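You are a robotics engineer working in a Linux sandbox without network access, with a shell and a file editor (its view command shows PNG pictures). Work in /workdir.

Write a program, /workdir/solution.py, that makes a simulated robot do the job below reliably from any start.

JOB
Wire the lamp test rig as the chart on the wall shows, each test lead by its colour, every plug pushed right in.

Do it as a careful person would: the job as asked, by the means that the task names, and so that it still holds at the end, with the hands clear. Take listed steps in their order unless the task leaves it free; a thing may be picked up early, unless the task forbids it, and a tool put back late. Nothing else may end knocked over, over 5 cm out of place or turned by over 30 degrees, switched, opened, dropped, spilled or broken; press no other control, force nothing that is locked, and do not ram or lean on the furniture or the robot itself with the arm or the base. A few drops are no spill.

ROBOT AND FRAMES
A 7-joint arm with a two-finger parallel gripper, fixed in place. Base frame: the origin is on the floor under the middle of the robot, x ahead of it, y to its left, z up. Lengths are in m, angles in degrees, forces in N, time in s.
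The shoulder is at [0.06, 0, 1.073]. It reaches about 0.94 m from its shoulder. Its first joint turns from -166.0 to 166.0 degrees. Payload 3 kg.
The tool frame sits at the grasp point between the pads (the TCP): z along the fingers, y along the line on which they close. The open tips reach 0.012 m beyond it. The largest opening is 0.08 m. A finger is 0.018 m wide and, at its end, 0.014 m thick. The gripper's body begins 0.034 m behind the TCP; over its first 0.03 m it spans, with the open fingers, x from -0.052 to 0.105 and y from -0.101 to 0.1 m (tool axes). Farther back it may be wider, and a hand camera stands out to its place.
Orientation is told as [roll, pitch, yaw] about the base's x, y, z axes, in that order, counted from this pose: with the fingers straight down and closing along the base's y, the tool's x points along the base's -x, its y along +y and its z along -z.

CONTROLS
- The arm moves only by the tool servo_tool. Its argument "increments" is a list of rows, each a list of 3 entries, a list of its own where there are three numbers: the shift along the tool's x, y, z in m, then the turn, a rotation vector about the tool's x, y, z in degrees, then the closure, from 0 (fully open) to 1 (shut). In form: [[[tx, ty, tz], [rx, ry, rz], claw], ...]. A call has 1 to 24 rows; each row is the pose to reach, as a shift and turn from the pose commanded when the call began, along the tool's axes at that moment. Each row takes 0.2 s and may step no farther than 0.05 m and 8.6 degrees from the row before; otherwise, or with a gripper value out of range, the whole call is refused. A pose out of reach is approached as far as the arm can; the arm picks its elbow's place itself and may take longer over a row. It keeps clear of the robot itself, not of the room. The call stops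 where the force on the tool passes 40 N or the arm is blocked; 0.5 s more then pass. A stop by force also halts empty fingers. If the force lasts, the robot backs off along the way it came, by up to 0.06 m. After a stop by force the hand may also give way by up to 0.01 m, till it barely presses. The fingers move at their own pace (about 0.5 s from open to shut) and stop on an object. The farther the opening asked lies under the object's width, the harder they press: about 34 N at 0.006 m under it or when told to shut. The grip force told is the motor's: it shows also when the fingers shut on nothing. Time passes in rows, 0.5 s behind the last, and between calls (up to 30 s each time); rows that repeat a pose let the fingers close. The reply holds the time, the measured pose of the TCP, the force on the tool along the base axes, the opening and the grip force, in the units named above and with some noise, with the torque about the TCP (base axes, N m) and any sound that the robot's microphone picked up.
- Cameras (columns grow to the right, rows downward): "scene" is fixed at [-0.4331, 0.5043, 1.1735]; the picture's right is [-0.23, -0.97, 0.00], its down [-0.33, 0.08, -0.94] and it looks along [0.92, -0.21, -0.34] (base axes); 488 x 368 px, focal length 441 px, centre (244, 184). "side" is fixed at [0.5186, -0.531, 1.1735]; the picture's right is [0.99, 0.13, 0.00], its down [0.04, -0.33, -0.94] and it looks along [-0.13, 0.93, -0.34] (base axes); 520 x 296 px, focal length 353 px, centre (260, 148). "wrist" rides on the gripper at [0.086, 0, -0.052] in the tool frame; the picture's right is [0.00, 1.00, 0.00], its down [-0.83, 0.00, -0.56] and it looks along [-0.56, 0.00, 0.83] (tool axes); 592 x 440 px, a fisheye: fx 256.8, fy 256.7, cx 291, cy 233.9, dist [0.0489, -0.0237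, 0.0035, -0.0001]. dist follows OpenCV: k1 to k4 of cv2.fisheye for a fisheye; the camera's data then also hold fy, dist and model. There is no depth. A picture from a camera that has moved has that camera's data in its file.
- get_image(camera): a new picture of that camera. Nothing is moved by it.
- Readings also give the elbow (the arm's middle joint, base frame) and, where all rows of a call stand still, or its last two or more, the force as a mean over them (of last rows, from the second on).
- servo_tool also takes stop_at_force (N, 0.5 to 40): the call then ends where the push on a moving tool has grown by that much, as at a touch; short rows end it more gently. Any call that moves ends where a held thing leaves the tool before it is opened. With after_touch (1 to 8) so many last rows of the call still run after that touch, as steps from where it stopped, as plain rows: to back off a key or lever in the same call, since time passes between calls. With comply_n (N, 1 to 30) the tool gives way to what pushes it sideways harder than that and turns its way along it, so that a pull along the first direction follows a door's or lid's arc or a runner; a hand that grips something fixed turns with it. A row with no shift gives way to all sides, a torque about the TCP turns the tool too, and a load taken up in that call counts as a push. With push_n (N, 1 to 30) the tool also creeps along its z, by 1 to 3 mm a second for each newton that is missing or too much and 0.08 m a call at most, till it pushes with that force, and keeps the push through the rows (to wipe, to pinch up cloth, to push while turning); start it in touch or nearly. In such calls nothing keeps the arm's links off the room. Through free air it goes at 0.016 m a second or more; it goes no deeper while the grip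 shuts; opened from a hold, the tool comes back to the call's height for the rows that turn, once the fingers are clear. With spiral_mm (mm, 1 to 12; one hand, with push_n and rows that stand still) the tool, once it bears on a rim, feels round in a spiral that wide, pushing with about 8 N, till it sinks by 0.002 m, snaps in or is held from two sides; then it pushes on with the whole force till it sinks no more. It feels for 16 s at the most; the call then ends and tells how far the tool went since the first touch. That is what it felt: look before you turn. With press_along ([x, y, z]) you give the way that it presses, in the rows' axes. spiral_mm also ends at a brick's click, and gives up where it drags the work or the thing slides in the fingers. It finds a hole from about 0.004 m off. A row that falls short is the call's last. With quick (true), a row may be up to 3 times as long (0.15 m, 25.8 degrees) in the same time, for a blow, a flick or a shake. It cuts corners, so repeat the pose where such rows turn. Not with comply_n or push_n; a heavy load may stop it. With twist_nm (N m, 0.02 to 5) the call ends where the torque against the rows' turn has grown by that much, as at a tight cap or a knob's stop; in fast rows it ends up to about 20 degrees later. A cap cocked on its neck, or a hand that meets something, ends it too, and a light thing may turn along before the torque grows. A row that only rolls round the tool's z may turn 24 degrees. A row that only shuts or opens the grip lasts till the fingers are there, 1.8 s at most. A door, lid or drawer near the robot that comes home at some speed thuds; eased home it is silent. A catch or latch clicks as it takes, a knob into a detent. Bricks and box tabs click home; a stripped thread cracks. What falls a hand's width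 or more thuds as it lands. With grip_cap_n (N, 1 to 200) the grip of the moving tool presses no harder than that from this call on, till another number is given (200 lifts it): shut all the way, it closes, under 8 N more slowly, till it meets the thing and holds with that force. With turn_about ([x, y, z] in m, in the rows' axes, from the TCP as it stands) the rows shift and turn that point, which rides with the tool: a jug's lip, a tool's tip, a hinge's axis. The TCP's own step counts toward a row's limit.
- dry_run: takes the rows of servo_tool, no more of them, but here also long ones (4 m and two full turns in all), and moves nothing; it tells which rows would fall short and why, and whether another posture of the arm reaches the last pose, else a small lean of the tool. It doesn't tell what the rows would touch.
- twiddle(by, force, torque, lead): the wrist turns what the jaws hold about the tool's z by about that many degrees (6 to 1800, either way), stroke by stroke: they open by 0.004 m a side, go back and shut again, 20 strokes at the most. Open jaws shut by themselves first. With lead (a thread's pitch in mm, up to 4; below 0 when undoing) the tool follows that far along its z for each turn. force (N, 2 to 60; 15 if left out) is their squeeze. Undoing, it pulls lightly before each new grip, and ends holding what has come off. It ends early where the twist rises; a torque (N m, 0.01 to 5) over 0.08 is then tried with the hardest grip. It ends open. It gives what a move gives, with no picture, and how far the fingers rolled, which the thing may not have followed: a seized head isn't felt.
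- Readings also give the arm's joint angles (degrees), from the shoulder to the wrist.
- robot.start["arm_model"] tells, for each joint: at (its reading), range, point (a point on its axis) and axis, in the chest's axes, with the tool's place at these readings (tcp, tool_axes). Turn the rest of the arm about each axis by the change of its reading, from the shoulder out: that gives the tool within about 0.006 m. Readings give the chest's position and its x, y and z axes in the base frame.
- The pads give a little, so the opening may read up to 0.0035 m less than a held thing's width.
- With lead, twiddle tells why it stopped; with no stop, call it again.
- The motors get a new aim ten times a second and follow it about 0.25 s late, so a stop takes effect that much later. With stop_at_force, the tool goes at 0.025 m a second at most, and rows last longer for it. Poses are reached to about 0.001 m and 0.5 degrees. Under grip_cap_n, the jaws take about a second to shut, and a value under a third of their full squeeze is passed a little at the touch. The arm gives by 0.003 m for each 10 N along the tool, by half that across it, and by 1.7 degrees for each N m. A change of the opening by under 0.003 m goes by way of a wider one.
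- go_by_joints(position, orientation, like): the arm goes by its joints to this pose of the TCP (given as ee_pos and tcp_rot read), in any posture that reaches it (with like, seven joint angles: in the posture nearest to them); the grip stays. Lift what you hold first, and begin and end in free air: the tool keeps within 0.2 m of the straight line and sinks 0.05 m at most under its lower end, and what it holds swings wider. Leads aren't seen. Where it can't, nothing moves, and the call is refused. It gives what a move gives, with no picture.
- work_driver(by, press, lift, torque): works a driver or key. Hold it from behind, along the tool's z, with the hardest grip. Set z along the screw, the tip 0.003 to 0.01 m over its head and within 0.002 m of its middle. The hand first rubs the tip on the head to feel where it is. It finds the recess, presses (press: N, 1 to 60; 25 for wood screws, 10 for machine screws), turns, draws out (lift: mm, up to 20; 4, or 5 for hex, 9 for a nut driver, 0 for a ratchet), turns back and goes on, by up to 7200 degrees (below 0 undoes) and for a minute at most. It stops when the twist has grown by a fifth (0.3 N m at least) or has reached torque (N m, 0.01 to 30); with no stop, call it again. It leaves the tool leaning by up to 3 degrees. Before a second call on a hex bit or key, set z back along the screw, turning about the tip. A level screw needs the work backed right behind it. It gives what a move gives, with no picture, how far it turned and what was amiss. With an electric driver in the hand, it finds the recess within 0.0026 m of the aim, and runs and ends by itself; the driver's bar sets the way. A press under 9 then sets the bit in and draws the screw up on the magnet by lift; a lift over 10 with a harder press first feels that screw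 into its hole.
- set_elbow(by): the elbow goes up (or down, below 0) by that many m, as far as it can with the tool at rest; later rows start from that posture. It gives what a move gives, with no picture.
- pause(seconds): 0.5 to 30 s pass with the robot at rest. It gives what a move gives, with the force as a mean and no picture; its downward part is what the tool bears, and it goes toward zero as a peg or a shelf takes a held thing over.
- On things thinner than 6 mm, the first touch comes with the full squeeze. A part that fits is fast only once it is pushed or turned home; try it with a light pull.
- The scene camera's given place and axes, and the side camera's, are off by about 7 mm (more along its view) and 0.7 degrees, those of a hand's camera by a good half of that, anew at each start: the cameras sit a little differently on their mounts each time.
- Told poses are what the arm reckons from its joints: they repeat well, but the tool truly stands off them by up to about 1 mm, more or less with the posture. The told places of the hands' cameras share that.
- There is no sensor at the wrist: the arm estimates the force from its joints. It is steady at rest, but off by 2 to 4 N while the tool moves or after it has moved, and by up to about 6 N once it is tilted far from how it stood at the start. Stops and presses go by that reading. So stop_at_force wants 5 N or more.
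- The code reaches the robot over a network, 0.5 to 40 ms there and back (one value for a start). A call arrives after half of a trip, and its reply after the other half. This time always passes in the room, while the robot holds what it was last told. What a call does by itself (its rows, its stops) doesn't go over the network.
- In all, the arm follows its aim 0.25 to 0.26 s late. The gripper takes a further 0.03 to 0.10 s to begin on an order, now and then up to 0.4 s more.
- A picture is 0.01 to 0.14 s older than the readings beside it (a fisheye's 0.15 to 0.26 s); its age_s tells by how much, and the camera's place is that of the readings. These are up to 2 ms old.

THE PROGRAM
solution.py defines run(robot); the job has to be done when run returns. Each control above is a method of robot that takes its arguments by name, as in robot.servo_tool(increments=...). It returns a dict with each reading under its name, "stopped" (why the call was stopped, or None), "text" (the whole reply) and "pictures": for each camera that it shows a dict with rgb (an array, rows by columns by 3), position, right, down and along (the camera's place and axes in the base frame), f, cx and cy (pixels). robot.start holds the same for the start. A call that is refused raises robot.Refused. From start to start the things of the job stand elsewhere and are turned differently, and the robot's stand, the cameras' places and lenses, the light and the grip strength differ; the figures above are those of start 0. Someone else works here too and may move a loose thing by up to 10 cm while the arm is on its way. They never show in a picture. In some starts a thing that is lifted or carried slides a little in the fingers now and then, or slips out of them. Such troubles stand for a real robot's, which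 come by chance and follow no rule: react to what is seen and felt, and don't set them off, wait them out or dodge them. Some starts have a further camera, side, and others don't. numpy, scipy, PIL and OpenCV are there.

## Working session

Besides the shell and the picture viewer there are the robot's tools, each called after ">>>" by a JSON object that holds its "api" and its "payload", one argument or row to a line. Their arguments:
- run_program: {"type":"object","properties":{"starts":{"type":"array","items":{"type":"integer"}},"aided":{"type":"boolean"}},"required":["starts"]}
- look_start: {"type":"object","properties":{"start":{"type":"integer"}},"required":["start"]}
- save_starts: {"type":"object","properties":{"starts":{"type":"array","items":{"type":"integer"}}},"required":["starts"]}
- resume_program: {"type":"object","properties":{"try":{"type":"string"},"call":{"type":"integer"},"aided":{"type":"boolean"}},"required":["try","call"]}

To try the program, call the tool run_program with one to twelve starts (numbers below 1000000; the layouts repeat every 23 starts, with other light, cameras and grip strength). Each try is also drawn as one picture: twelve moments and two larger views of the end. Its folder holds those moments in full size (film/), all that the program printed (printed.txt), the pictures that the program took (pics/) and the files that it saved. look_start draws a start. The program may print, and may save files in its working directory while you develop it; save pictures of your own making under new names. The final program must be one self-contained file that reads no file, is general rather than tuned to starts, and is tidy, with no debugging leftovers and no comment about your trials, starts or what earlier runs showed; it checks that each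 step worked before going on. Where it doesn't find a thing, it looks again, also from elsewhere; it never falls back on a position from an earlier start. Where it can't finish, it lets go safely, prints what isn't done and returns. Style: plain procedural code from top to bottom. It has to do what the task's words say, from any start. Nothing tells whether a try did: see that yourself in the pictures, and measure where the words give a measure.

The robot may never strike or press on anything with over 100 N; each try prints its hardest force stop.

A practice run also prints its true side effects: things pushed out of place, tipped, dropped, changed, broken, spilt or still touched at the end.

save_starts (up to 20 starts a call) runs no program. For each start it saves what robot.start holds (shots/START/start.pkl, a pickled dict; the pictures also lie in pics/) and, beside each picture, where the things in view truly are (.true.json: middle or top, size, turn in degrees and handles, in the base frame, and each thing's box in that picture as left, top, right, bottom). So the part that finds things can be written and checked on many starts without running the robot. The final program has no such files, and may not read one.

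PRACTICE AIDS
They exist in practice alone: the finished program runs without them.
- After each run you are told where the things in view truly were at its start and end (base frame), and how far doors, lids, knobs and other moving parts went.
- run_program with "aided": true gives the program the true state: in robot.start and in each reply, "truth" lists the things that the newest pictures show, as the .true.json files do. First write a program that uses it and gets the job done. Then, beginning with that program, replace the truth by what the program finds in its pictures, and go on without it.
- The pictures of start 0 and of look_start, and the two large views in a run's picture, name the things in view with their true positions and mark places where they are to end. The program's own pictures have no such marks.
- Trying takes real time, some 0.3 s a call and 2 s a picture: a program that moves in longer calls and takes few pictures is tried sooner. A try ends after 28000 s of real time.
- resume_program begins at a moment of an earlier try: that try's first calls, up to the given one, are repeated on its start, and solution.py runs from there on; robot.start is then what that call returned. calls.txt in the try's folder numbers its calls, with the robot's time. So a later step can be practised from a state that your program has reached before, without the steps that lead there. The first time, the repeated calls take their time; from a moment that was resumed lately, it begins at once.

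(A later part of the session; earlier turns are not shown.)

```bash
cd /workdir && wc -l src/*.py dev/*.py && cat src/00_head.py src/10_geom.py src/20_move.py src/25_clear.py
```

```text
   43 src/00_head.py
  101 src/10_geom.py
   58 src/20_move.py
   57 src/25_clear.py
   65 src/30_rig.py
   38 src/33_chart.py
   27 src/35_calib.py
  183 src/40_plugs.py
  108 src/50_survey.py
  101 src/60_pick.py
   92 src/70_insert.py
   70 src/90_main.py
   43 dev/base.py
   28 dev/cam.py
   18 dev/common.py
   18 dev/debug.py
   45 dev/exp1.py
   25 dev/exp2.py
   34 dev/exp3.py
   12 dev/lib.py
   13 dev/tile.py
 1179 total
"""Wire the lamp test rig as the wall chart shows.

The hand camera finds the row of sockets, reads the chart and is calibrated on the sockets.
Each plug is then picked off the bench, measured in the fingers, pushed into its socket and checked.
"""
from itertools import combinations, product
from types import SimpleNamespace

import cv2
import numpy as np
from scipy.optimize import least_squares
from scipy.spatial.transform import Rotation

UP = np.array([0.0, 0.0, 1.0])
FINGERS_DOWN = np.diag([-1.0, 1.0, -1.0])
COLOURS = ("red", "black", "yellow", "blue")

# The sockets from left to right: name, ring colour, distance along the row of instruments.
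SOCKETS = [("SUPPLY +", "red", 0.0), ("SUPPLY -", "black", 0.060),
           ("METER A", "red", 0.163), ("METER V", "red", 0.215), ("METER COM", "black", 0.267),
           ("LAMP -", "black", 0.358), ("LAMP +", "red", 0.410), ("LAMP SENSOR", "blue", 0.462),
           ("LUX IN", "blue", 0.562), ("LUX OUT", "yellow", 0.618)]
ROW = np.array([s[2] for s in SOCKETS])
RING_RADIUS = 0.0095
SOCKET_HEIGHT = 0.048
WALL_DISTANCE = 0.17

# The instruments as boxes in the rig's frame: left, right, front, back, top.
INSTRUMENTS = [(-0.042, 0.102, 0.0, 0.15, 0.125), (0.128, 0.302, 0.0, 0.15, 0.115),
               (0.323, 0.497, 0.0, 0.15, 0.100), (0.380, 0.440, 0.03, 0.15, 0.150),
               (0.528, 0.652, 0.0, 0.15, 0.115), (-1.0, 2.0, 0.15, 0.5, 2.0)]

BODY_LENGTH, BODY_RADIUS, PIN_LENGTH, BOOT_LENGTH = 0.032, 0.0065, 0.016, 0.011
HELD_OPENING = 0.0115

# The map of the bench, in the rig's frame.
CELL = 0.001
MAP_ALONG = np.arange(-0.25, 0.85, CELL)
MAP_TOWARDS = np.arange(-0.42, 0.08, CELL)

TRAVEL_HEIGHT = 0.08


# ---------------------------------------------------------------- geometry and cameras

def unit(v):
    return v / np.linalg.norm(v, axis=-1, keepdims=True)


def level(heading):
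    """The level direction with this heading (degrees)."""
    return np.array([np.cos(np.radians(heading)), np.sin(np.radians(heading)), 0.0])


def heading_of(v):
    return np.degrees(np.arctan2(v[1], v[0]))


def wrap(angle):
    return (angle + 180.0) % 360.0 - 180.0


def hand_axes(heading, tilt):
    """Tool axes with the fingers leaning towards the heading and the camera trailing."""
    t = np.radians(tilt)
    z = np.sin(t) * level(heading) - np.cos(t) * UP
    x = -np.cos(t) * level(heading) - np.sin(t) * UP
    return np.column_stack([x, np.cross(z, x), z])


def make_view(picture, mount=np.zeros(6)):
    """A picture with its camera's pose, corrected by a shift and a turn on the camera's mount."""
    axes = np.column_stack([picture["right"], picture["down"], picture["along"]])
    return SimpleNamespace(
        picture=picture, rgb=picture["rgb"], dist=picture.get("dist"),
        focal=np.array([picture["f"], picture.get("fy", picture["f"])]),
        centre=np.array([picture["cx"], picture["cy"]]),
        origin=np.asarray(picture["position"]) + axes @ mount[:3],
        axes=axes @ Rotation.from_rotvec(mount[3:]).as_matrix())


def fisheye_gain(view, angle):
    return 1.0 + sum(k * angle ** (2 * i + 2) for i, k in enumerate(view.dist))


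def project(view, points):
    q = (np.asarray(points) - view.origin) @ view.axes
    if view.dist is None:
        scale = 1.0 / np.maximum(q[..., 2], 1e-6)
    else:
        off_axis = np.maximum(np.hypot(q[..., 0], q[..., 1]), 1e-9)
        angle = np.minimum(np.arctan2(off_axis, q[..., 2]), 1.6)
        scale = angle * fisheye_gain(view, angle) / off_axis
    return view.centre + view.focal * q[..., :2] * scale[..., None]


def rays(view, pixels):
    xy = (np.asarray(pixels, float) - view.centre) / view.focal
    radius = np.maximum(np.linalg.norm(xy, axis=-1, keepdims=True), 1e-9)
    angle = np.arctan(radius)
    if view.dist is not None:
        for _ in range(8):
            angle = radius / fisheye_gain(view, angle)
    return np.concatenate([xy / radius * np.sin(angle), np.cos(angle)], axis=-1) @ view.axes.T


def on_plane(view, pixels, point, normal):
    """Where the rays of these pixels meet a plane."""
    d = rays(view, pixels)
    return view.origin + d * ((point - view.origin) @ normal / (d @ normal))[..., None]


def triangulate(sightings):
    """The point nearest to the rays of (view, pixel) pairs."""
    across = [np.eye(3) - np.outer(d, d) for d in (rays(v, px) for v, px in sightings)]
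    return np.linalg.solve(sum(across), sum(m @ v.origin for m, (v, _) in zip(across, sightings)))


def sample(view, points, image=None):
    """The picture's values at an array (rows, columns, 3) of points in space."""
    px = project(view, points).astype(np.float32)
    image = view.rgb if image is None else image
    return cv2.remap(image.astype(np.float32), px[..., 0], px[..., 1], cv2.INTER_LINEAR)


def plane_grid(origin, across, down, columns, rows):
    return origin + columns[None, :, None] * across + rows[:, None, None] * down


def colour_masks(rgb):
    """Which pixels are clearly red, yellow or blue."""
    r, g, b = np.moveaxis(rgb.astype(np.float32) + 4.0, -1, 0)
    return {"red": (r > 1.55 * g) & (r > 1.55 * b) & (g - b < 0.3 * (r - b)) & (r > 50),
            "yellow": (g > 1.65 * b) & (g > 0.72 * r) & (g < 1.15 * r) & (r > 70),
            "blue": (b > 1.45 * r) & (b > 1.15 * g) & (b > 50)}


def blobs(mask, smallest, largest=np.inf):
    """Centres of the patches of a mask, the biggest first."""
    _, _, stats, centres = cv2.connectedComponentsWithStats(mask.astype(np.uint8))
    order = 1 + np.argsort(-stats[1:, cv2.CC_STAT_AREA])
    return [centres[k] for k in order if smallest <= stats[k, cv2.CC_STAT_AREA] <= largest]


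# ---------------------------------------------------------------- moving

def tcp(job):
    return np.array(job.reading["ee_pos"])


def tool_axes(job):
    return Rotation.from_euler("xyz", job.reading["tcp_rot"], degrees=True).as_matrix() @ FINGERS_DOWN


def force(job):
    return np.array(job.reading["contact_force"])


def servo(job, rows, **options):
    job.reading = job.robot.servo_tool(increments=rows, **options)
    return not job.reading["stopped"]


def row_towards(job, position, axes):
    """The shift and turn, in the tool's axes, from where the tool is to a pose."""
    now = tool_axes(job)
    return now.T @ (position - tcp(job)), Rotation.from_matrix(now.T @ axes).as_rotvec(degrees=True)


def move(job, position, axes=None, step=0.03, rest=0, **options):
    """Go in a straight line; False if the arm was stopped on the way."""
    axes = tool_axes(job) if axes is None else axes
    for _ in range(8):
        shift, turn = row_towards(job, position, axes)
        count = max(1, int(np.ceil(max(np.linalg.norm(shift) / step, np.linalg.norm(turn) / 6.0))))
        parts = np.minimum(np.arange(1, count + rest + 1) / count, 1.0)[:24]
        if not servo(job, [[list(shift * s), list(turn * s), job.claw] for s in parts], **options):
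            return False
        if parts[-1] == 1.0:
            return True
    return False


def settle(job, position, axes, tolerance=0.0003):
    """Take out what is left of the error after a move."""
    for _ in range(4):
        shift, turn = row_towards(job, position, axes)
        if np.linalg.norm(shift) < tolerance and np.linalg.norm(turn) < 0.5:
            break
        move(job, position, axes, rest=1)


def set_opening(job, opening, **options):
    job.claw = float(np.clip(1.0 - opening / 0.08, 0.0, 1.0))
    servo(job, [[[0, 0, 0], [0, 0, 0], job.claw]] * 2, **options)


def look(job):
    """A picture from the hand camera."""
    return make_view(job.robot.get_image(camera="wrist")["pictures"]["wrist"], job.mount)


def to_rig(job, points):
    """Points as (along the row, towards the panels, above the bench), from the foot of the first socket."""
    return (points - job.corner) @ job.frame


def from_rig(job, along, towards, height):
    return job.corner + job.frame @ np.array([along, towards, height])


def box_surface(low, high, spacing=0.008):
    ticks = [np.linspace(a, b, int((b - a) / spacing) + 2) for a, b in zip(low, high)]
    points = np.stack(np.meshgrid(*ticks), axis=-1).reshape(-1, 3)
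    return points[np.any(np.isclose(points, low) | np.isclose(points, high), axis=1)]


# The hand in the tool's frame: its body, the block on its leading side, one finger and the camera.
HAND = np.vstack([box_surface((-0.021, -0.103, -0.06), (0.021, 0.103, -0.034)),
                  box_surface((-0.03, -0.1, -0.13), (0.03, 0.1, -0.06), 0.016),
                  box_surface((-0.052, -0.022, -0.087), (-0.03, 0.022, -0.045))])
FINGER = np.vstack([box_surface((-0.009, 0.0, -0.008), (0.009, 0.014, 0.012)),
                    box_surface((-0.01, 0.004, -0.034), (0.01, 0.026, -0.008))])
CAMERA, CAMERA_RADIUS = np.array([0.086, 0.0, -0.052]), 0.02


def clearance(job, position, axes, opening, skip=None):
    """The least distance from the hand at this pose to the instruments and the plugs in them."""
    finger = FINGER + (0.0, 0.5 * opening, 0.0)
    points = to_rig(job, position + np.vstack([HAND, finger, finger * (1, -1, 1), CAMERA]) @ axes.T)
    boxes = np.array(INSTRUMENTS + [(ROW[k] - BODY_RADIUS, ROW[k] + BODY_RADIUS, -0.04, 0.0, SOCKET_HEIGHT + BODY_RADIUS)
                                    for k in job.plugged if k != skip])
    low = np.column_stack([boxes[:, 0], boxes[:, 2], np.full(len(boxes), -1.0)])
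    outside = np.maximum(low[:, None] - points, points - boxes[:, None, [1, 3, 4]])
    distance = np.linalg.norm(np.maximum(outside, 0.0), axis=2) + np.minimum(outside.max(axis=2), 0.0)
    distance[:, -1] -= CAMERA_RADIUS
    return distance.min()


def line_clearance(job, start, end):
    """The least clearance on the straight way between two (position, axes) poses."""
    turn = Rotation.from_matrix(start[1].T @ end[1]).as_rotvec()
    return min(clearance(job, start[0] + s * (end[0] - start[0]), start[1] @ Rotation.from_rotvec(s * turn).as_matrix(),
                         job.reading["opening"]) for s in np.linspace(0.08, 0.92, 12))


def travel(job, position, axes, **options):
    """Go to a pose above the leads, swinging out from the panels where the straight way is too close."""
    start, end = (tcp(job), tool_axes(job)), (position, axes)
    for out in np.arange(0.0, 0.13, 0.03):
        shift = -out * job.frame[:, 1]
        way = (start[0] + shift, start[1]), (end[0] + shift, end[1])
        if line_clearance(job, *way) > 0.012:
            break
    if out > 0 and not (move(job, *way[0]) and move(job, *way[1])):
        return False
    return move(job, position, axes, **options)
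```

```bash
cd /workdir && cat src/30_rig.py src/33_chart.py src/35_calib.py src/40_plugs.py
```

```text
# ---------------------------------------------------------------- finding the rig

def meter_pixel(view):
    """The middle of the orange meter in a picture, or None."""
    hue, sat, val = cv2.split(cv2.cvtColor(cv2.GaussianBlur(view.rgb, (0, 0), 0.8), cv2.COLOR_RGB2HSV))
    orange = ((hue >= 7) & (hue <= 19) & (sat > 120) & (val > 60)).astype(np.uint8)
    found = blobs(cv2.morphologyEx(orange, cv2.MORPH_OPEN, np.ones((3, 3), np.uint8)), 150)
    return found[0] if found else None


def match_socket_row(view):
    """Socket positions and the heading into the panels, from the ring colours in one picture."""
    masks = colour_masks(cv2.GaussianBlur(view.rgb, (0, 0), 0.6))
    spots = {c: np.array(blobs(m, 8, 400)).reshape(-1, 2) for c, m in masks.items()}
    coloured = [k for k, s in enumerate(SOCKETS) if s[1] in spots and len(spots[s[1]])]
    best, best_score = None, 4.0
    for i, j in combinations(coloured, 2):
        if ROW[j] - ROW[i] < 0.25:
            continue
        for a in rays(view, spots[SOCKETS[i][1]]):
            for b in rays(view, spots[SOCKETS[j][1]]):
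                if max(a[2], b[2]) > -0.1:
                    continue
                span = a / a[2] - b / b[2]
                drop = (ROW[j] - ROW[i]) / max(np.linalg.norm(span), 1e-6)
                if not 0.05 < drop < 0.6 or np.cross(span, a)[2] <= 0:
                    continue
                row = view.origin - drop * a / a[2] + np.outer(ROW - ROW[i], unit(span))
                px = project(view, row)
                miss = np.array([np.linalg.norm(spots[SOCKETS[k][1]] - px[k], axis=1).min() for k in coloured])
                score = np.sum(1.0 / (1.0 + (miss / 3.0) ** 2))
                if score > best_score:
                    best, best_score = (row, heading_of(span) + 90.0), score
    return best


def measure_ring(view, centre, heading, search=0.004):
    """The pixel at the middle of the socket ring expected about `centre`, or None."""
    right = level(heading - 90.0)
    px_size = np.linalg.norm(centre - view.origin) / view.focal[0]
    angles = np.linspace(0.0, 2.0 * np.pi, 48, endpoint=False)
    circle = np.column_stack([np.cos(angles), np.sin(angles)])
    spokes = circle @ np.array([right, UP])
    steps = np.arange(-search, search + 1e-6, 0.001)
    middles = plane_grid(centre, right, UP, steps, steps).reshape(-1, 1, 3)
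    darkest = view.rgb.min(axis=2)
    inner, outer = (sample(view, middles + r * spokes, darkest) for r in (0.0072, 0.0122))
    centre = middles[np.argmax(np.percentile(outer - inner, 25, axis=1) + np.mean(outer - inner, axis=1)), 0]
    radii = RING_RADIUS + np.linspace(-1.0, 1.0, 25) * np.clip(2.5 * px_size, 0.002, 0.0035)
    for _ in range(3):
        profile = sample(view, centre + spokes[:, None] * radii[None, :, None], darkest)
        low, high = profile[:, :3].mean(axis=1), profile[:, -3:].mean(axis=1)
        good = (high > 1.35 * low + 6.0) & (high < 1.3 * np.median(high))
        if good.sum() < 38:
            return None
        inside = np.clip((high[:, None] - profile) / np.maximum(high - low, 1.0)[:, None], 0.0, 1.0)
        edge = radii[0] + inside.mean(axis=1) * (radii[-1] - radii[0])
        terms = np.column_stack([circle, np.ones(48), np.cos(2 * angles)])
        fit = np.linalg.lstsq(terms[good], edge[good], rcond=None)[0]
        centre = centre + fit[0] * right + fit[1] * UP
    if np.std((terms @ fit - edge)[good]) > 0.3 * px_size + 0.0001 or abs(fit[2] - RING_RADIUS) > 0.0015:
        return None
    return project(view, centre)


def read_chart(view, sockets, heading):
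    """The two socket numbers that the chart joins with each colour, or None if it can't be read."""
    wall = sockets.mean(axis=0) + WALL_DISTANCE * level(heading)
    cells = plane_grid(wall, level(heading - 90.0), -UP, np.arange(-0.45, 0.45, 0.001), np.arange(-0.55, -0.1, 0.001))
    rgb = sample(view, cells)
    light = np.log(rgb.mean(axis=2) + 20.0)
    angles = np.linspace(0.0, 2.0 * np.pi, 16, endpoint=False)

    def around(radius):
        shifts = [np.float32([[1, 0, radius * np.cos(a)], [0, 1, radius * np.sin(a)]]) for a in angles]
        return np.array([cv2.warpAffine(light, m, light.shape[::-1], borderMode=cv2.BORDER_REPLICATE) for m in shifts])

    best = None
    for radius in (6.0, 7.0, 8.0, 9.5):
        rim = np.sort(np.minimum(light, around(radius + 5.0)) - around(radius), axis=0)
        ringness = np.minimum(rim[4], np.sort(light - around(radius), axis=0)[1])
        band = cv2.dilate(ringness, np.ones((9, 1), np.uint8))
        peaks = np.where(band >= cv2.dilate(band, np.ones((1, 31), np.uint8)), band, 0.0)
        strength = np.sort(peaks, axis=1)[:, -len(SOCKETS):]
        row = np.argmax(strength.sum(axis=1) + 10.0 * strength[:, 0])
        if best is None or strength[row].sum() > best[0].sum():
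            columns = np.sort(np.argsort(peaks[row])[-len(SOCKETS):])
            rows = [row - 4 + np.argmax(ringness[max(row - 4, 0):row + 5, c]) for c in columns]
            best = strength[row], radius, columns, rows
    strength, radius, columns, rows = best
    between_boxes = np.sort(np.argsort(np.diff(columns))[-3:])
    if strength[0] < 0.02 or list(between_boxes) != list(np.flatnonzero(np.diff(ROW) > 0.07)):
        return None
    wiring = {colour: [] for colour in COLOURS}
    for k, (column, row) in enumerate(zip(columns, rows)):
        below = rgb[int(row + 3.8 * radius):int(row + 5.5 * radius), max(column - 14, 0):column + 15].mean(axis=0)
        ink = below / below[np.argmax(below.sum(axis=1))]
        r, g, b = ink[np.argmin(ink.min(axis=1))]
        if min(r, g, b) < 0.78:
            wiring["blue" if b > 1.25 * r else "red" if r > 1.4 * g else "yellow" if g > 1.22 * b else "black"].append(k)
    return wiring if all(len(ends) == 2 for ends in wiring.values()) else None


def sight_rings(view, sockets, heading, search=0.004):
    """(picture, socket number, pixel) for each ring that a view shows well."""
    seen = []
    for k, centre in enumerate(sockets):
        sight = unit(centre - view.origin)
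        if sight @ level(heading) > 0.5 and sight @ view.axes[:, 2] > 0.55:
            pixel = measure_ring(view, centre, heading, search)
            if pixel is not None:
                seen.append((view.picture, k, pixel))
    return seen


def fit_rig(sightings, first, heading, mount):
    """The sockets, their heading and the camera's mount that best explain the ring sightings."""
    pictures = list({id(p): p for p, _, _ in sightings}.values())
    groups = [([k for p, k, _ in sightings if p is q], [px for p, _, px in sightings if p is q]) for q in pictures]

    def misses(x):
        sockets = x[:3] + np.outer(ROW, level(x[3] - 90.0))
        off = [(project(make_view(p, x[4:]), sockets[ks]) - px).ravel() for p, (ks, px) in zip(pictures, groups)]
        return np.concatenate(off + [x[4:7] / 0.01, x[7:] / 0.02])

    fit = least_squares(misses, np.r_[first, heading, mount], loss="soft_l1", f_scale=0.5, x_scale="jac")
    x = fit.x
    return x[:3] + np.outer(ROW, level(x[3] - 90.0)), x[3], x[4:], np.sqrt(np.mean(fit.fun ** 2))


# ---------------------------------------------------------------- seeing plugs

def colour_map(job, rgb, colour):
    """About 1 more on a lead of this colour than on the bench or a panel beside it."""
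    r, g, b = np.moveaxis((cv2.GaussianBlur(rgb.astype(np.float32), (0, 0), 0.6) + 6.0) / job.bench_rgb, -1, 0)
    if colour == "black":
        return -np.log(np.maximum(np.maximum(r, g), b)) / np.log(2.4)
    strong, weak, floor, span = {"red": (r, np.maximum(g, b), 0.06, 0.36),
                                 "yellow": (g, b, 0.05, 0.27),
                                 "blue": (b, r, 0.17, 0.3)}[colour]
    return np.clip(((strong - weak) / (strong + weak) - floor) / span, 0.0, 1.0)


def outline(view, fronts, axes, length, radii, side_count, arc_count):
    """Pixels round the outlines of many cones, given their front centres and axes, and outward normals."""
    towards = view.origin - fronts
    ahead = np.sum(towards * axes, axis=1, keepdims=True)
    across = towards - ahead * axes
    e1 = unit(across)
    e2 = np.cross(axes, e1)
    graze = np.arccos(np.minimum(np.mean(radii) / np.linalg.norm(across, axis=1, keepdims=True), 0.999))
    side = (np.arange(side_count) + 0.5) / side_count
    arc = (np.arange(arc_count) + 0.5) / max(arc_count, 1)
    front_arc = -graze + arc * np.where(ahead > 0, 2 * graze - 2 * np.pi, 2 * graze)
    rear_arc = graze + arc * np.where(ahead < -length, 2 * np.pi - 2 * graze, -2 * graze)
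    pieces = [(np.zeros(arc_count), front_arc), (side, graze + 0 * side),
              (np.ones(arc_count), rear_arc), (side[::-1], -graze + 0 * side)]
    middle = project(view, fronts - 0.5 * length * axes)[:, None]
    pixels, normals = [], []
    for back, angle in pieces:
        if len(back):
            spokes = np.cos(angle)[..., None] * e1[:, None] + np.sin(angle)[..., None] * e2[:, None]
            px = project(view, fronts[:, None] - (back * length)[:, None] * axes[:, None]
                         + np.interp(back, (0, 1), radii)[:, None] * spokes)
            normal = unit(np.gradient(px, axis=1)[..., ::-1] * (1.0, -1.0) + 1e-9)
            pixels.append(px)
            normals.append(normal * np.sign(np.sum(normal * (px - middle), axis=2, keepdims=True)))
    return np.concatenate(pixels, axis=1), np.concatenate(normals, axis=1)


def read(image, pixels):
    px = pixels.astype(np.float32)
    return cv2.remap(image.astype(np.float32), px[..., 0], px[..., 1], cv2.INTER_LINEAR, borderMode=cv2.BORDER_REPLICATE)


def contrast(image, pixels, normals, reach):
    return np.clip(read(image, pixels - reach * normals) - read(image, pixels + reach * normals), -0.5, 1.0)


def plug_fit(view, image, fronts, axes, reach):
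    """How well plugs at these poses match the edges in a colour map: up to 1."""
    body = outline(view, fronts, axes, BODY_LENGTH, (BODY_RADIUS, BODY_RADIUS), 8, 7)
    boot = outline(view, fronts - BODY_LENGTH * axes, axes, BOOT_LENGTH, (0.0042, 0.0026), 3, 0)
    return 0.85 * contrast(image, *body, reach).mean(axis=1) + 0.15 * contrast(image, *boot, reach).mean(axis=1)


def best_of(score, start, spread, rounds=6, count=300):
    """Maximise a function of many parameter rows at once by sampling ever closer round the best."""
    noise = np.random.default_rng(0).standard_normal((rounds, count, len(start)))
    best, spread = np.array(start, float), np.array(spread, float)
    for k in range(rounds):
        tries = best + noise[k] * spread
        tries[0] = best
        top = tries[np.argsort(-score(tries))[:count // 15]]
        best, spread = top[:4].mean(axis=0), 0.8 * top.std(axis=0) + 0.2 * spread
    return best, float(score(best[None])[0])


def directions(headings, pitches):
    h, p = np.radians(headings), np.radians(pitches)
    return np.stack([np.cos(h) * np.cos(p), np.sin(h) * np.cos(p), np.sin(p) + 0 * h], axis=-1)


def fit_lying_plug(job, view, image, colour, middle):
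    """The plug that lies on the bench with its body near `middle`, and how well it fits."""
    px_size = np.linalg.norm(middle - view.origin) / view.focal[0]

    def score(x, reach):
        axes = directions(x[:, 2], 0.0)
        middles = np.column_stack([x[:, :2], np.full(len(x), job.bench + BODY_RADIUS)])
        return plug_fit(view, image, middles + 0.5 * BODY_LENGTH * axes, axes, reach)

    coarse = max(1.5, 0.003 / px_size)
    grid = np.array([[*(middle + s * level(h))[:2], h] for h in range(0, 180, 10) for s in np.arange(-3, 4) * 0.003])
    rough = grid[np.argmax(score(grid, coarse) + score(grid + (0, 0, 180), coarse))]
    rough, _ = best_of(lambda x: score(x, coarse), rough, (0.003, 0.003, 8.0), 3, 150)
    plugs = []
    for turn in (0.0, 180.0):
        x, fit = best_of(lambda x: score(x, 1.8), rough + (0, 0, turn), (0.002, 0.002, 4.0), 5, 150)
        centre, axis = np.array([x[0], x[1], job.bench + BODY_RADIUS]), level(x[2])
        reach = np.array([0.020, 0.023, 0.026, 0.036, 0.040])
        ends = [sample(view, plane_grid(centre, np.cross(UP, axis), way * axis, np.arange(-4, 5) * 0.001, reach), image)
                for way in (-1.0, 1.0)]
        tail = np.clip(ends[0].max(axis=1) - ends[1].max(axis=1), -1.0, 1.0).mean()
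        plugs.append(SimpleNamespace(colour=colour, centre=centre, heading=wrap(x[2]), fit=fit, rank=fit + 0.3 * tail))
    return max(plugs, key=lambda p: p.rank)


def bench_map(job):
    """The bench from above, from a new picture: where it is in sight, and where each colour of lead lies."""
    view = look(job)
    cells = plane_grid(from_rig(job, 0.0, 0.0, 0.005), job.frame[:, 0], job.frame[:, 1], MAP_ALONG, MAP_TOWARDS)
    px = project(view, cells)
    height, width = view.rgb.shape[:2]
    seen = (px.min(axis=2) > 1) & (px[..., 0] < width - 2) & (px[..., 1] < height - 2)
    seen &= read(cv2.erode(view.rgb.max(axis=2), np.ones((5, 5), np.uint8)), px) > 8
    seen &= ((cells - view.origin) @ tool_axes(job) @ (0.9, 0.0, 1.0) > 0) | (job.claw < 0.9)
    seen &= (MAP_TOWARDS[:, None] < -0.004) | (MAP_ALONG < -0.06) | (MAP_ALONG > 0.68)
    left, right, front = job.edges
    on_bench = (MAP_ALONG > left) & (MAP_ALONG < right) & (MAP_TOWARDS[:, None] > front)
    maps = {c: colour_map(job, view.rgb, c) for c in COLOURS}
    leads = {c: read(maps[c], px) * (seen & on_bench) for c in COLOURS}
    leads["black"] = cv2.morphologyEx(read(maps["black"], px), cv2.MORPH_TOPHAT, np.ones((25, 25), np.uint8))
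    leads["black"] = np.clip(1.4 * leads["black"] - 0.3, 0.0, 1.0) * (seen & on_bench)
    return SimpleNamespace(view=view, cells=cells, seen=seen, maps=maps, leads=leads)


def find_plugs(job, bench, colour, near=None, within=0.0):
    """The plugs of a colour that lie on the bench, the clearest first."""
    density = cv2.GaussianBlur(bench.leads[colour], (0, 0), 0.0045 / CELL)
    if near is not None:
        density *= np.linalg.norm(bench.cells - near, axis=2) < within
    plugs = []
    for _ in range(6):
        row, column = np.unravel_index(np.argmax(density), density.shape)
        if density[row, column] < 0.33:
            break
        cv2.circle(density, (int(column), int(row)), int(0.016 / CELL), 0.0, -1)
        plug = fit_lying_plug(job, bench.view, bench.maps[colour], colour, bench.cells[row, column])
        if plug.fit > 0.42:
            plugs.append(plug)
    plugs.sort(key=lambda p: -p.rank)
    return [p for k, p in enumerate(plugs) if not any(overlap(p, q) for q in plugs[:k])]


def overlap(a, b):
    """Whether two fits are of the same plug."""
    apart = a.centre - b.centre
    return abs(apart @ level(b.heading)) < 0.03 and abs(apart @ level(b.heading + 90.0)) < 0.009


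def measure_held_plug(job, colour, guess):
    """The front centre and axis, in the tool's frame, of the plug in the fingers; None if it isn't there."""
    view, origin, axes = look(job), tcp(job), tool_axes(job)
    image = colour_map(job, view.rgb, colour)
    pivot = guess.front - 0.024 * guess.axis
    tilt = np.degrees(np.arctan2(guess.axis[2], -guess.axis[0]))
    above = np.cross((0.0, -1.0, 0.0), guess.axis)
    spread = np.array([0.003, 0.002, 8.0, 0.0006, 1.0])

    def poses(x):
        pointing = directions(180.0 - x[:, 4], tilt - x[:, 2])
        pivots = pivot + np.outer(x[:, 0], guess.axis) + np.outer(x[:, 1], above) + np.outer(x[:, 3], (0, 1, 0))
        return pivots + 0.024 * pointing, pointing

    def score(x, reach):
        fronts, pointing = poses(x)
        body = outline(view, origin + fronts @ axes.T, pointing @ axes.T, BODY_LENGTH, (BODY_RADIUS, BODY_RADIUS), 3, 14)
        return contrast(image, *body, reach).mean(axis=1) - 0.004 * np.sum((x / spread) ** 2, axis=1)

    x, _ = best_of(lambda x: score(x, 3.0), np.zeros(5), 1.5 * spread, 3, 900)
    x, fit = best_of(lambda x: score(x, 1.8), x, 0.4 * spread, 8, 450)
    fronts, pointing = poses(x[None])
    log('held', colour, (x * (1000, 1000, 1, 1000, 1)).round(1), round(fit, 2))  #DEBUG
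    keep('held', view, colour, origin, axes, guess, fronts[0], pointing[0])  #DEBUG
    return SimpleNamespace(front=fronts[0], axis=pointing[0]) if fit > 0.15 else None


def measure_gap(job, view, k, colour):
    """How far the plug in a socket stands out from the panel; None if none of this colour is there."""
    image = colour_map(job, view.rgb, colour)
    spread = np.array([0.006, 0.001, 0.001, 3.0])

    def score(x):
        fronts = job.sockets[k] + np.column_stack([x[:, 1], -x[:, 0], x[:, 2]]) @ job.frame.T
        fit = plug_fit(view, image, fronts, directions(np.full(len(x), job.heading), x[:, 3]), 1.8)
        return fit - 0.01 * np.sum((x[:, 1:] / spread[1:]) ** 2, axis=1)

    x, fit = best_of(score, (0.003, 0.0, 0.0, 0.0), spread, 7, 400)
    log('gap', k, colour, (x * (1000, 1000, 1000, 1)).round(1), round(fit, 2))  #DEBUG
    return x[0] if fit > 0.3 else None
```

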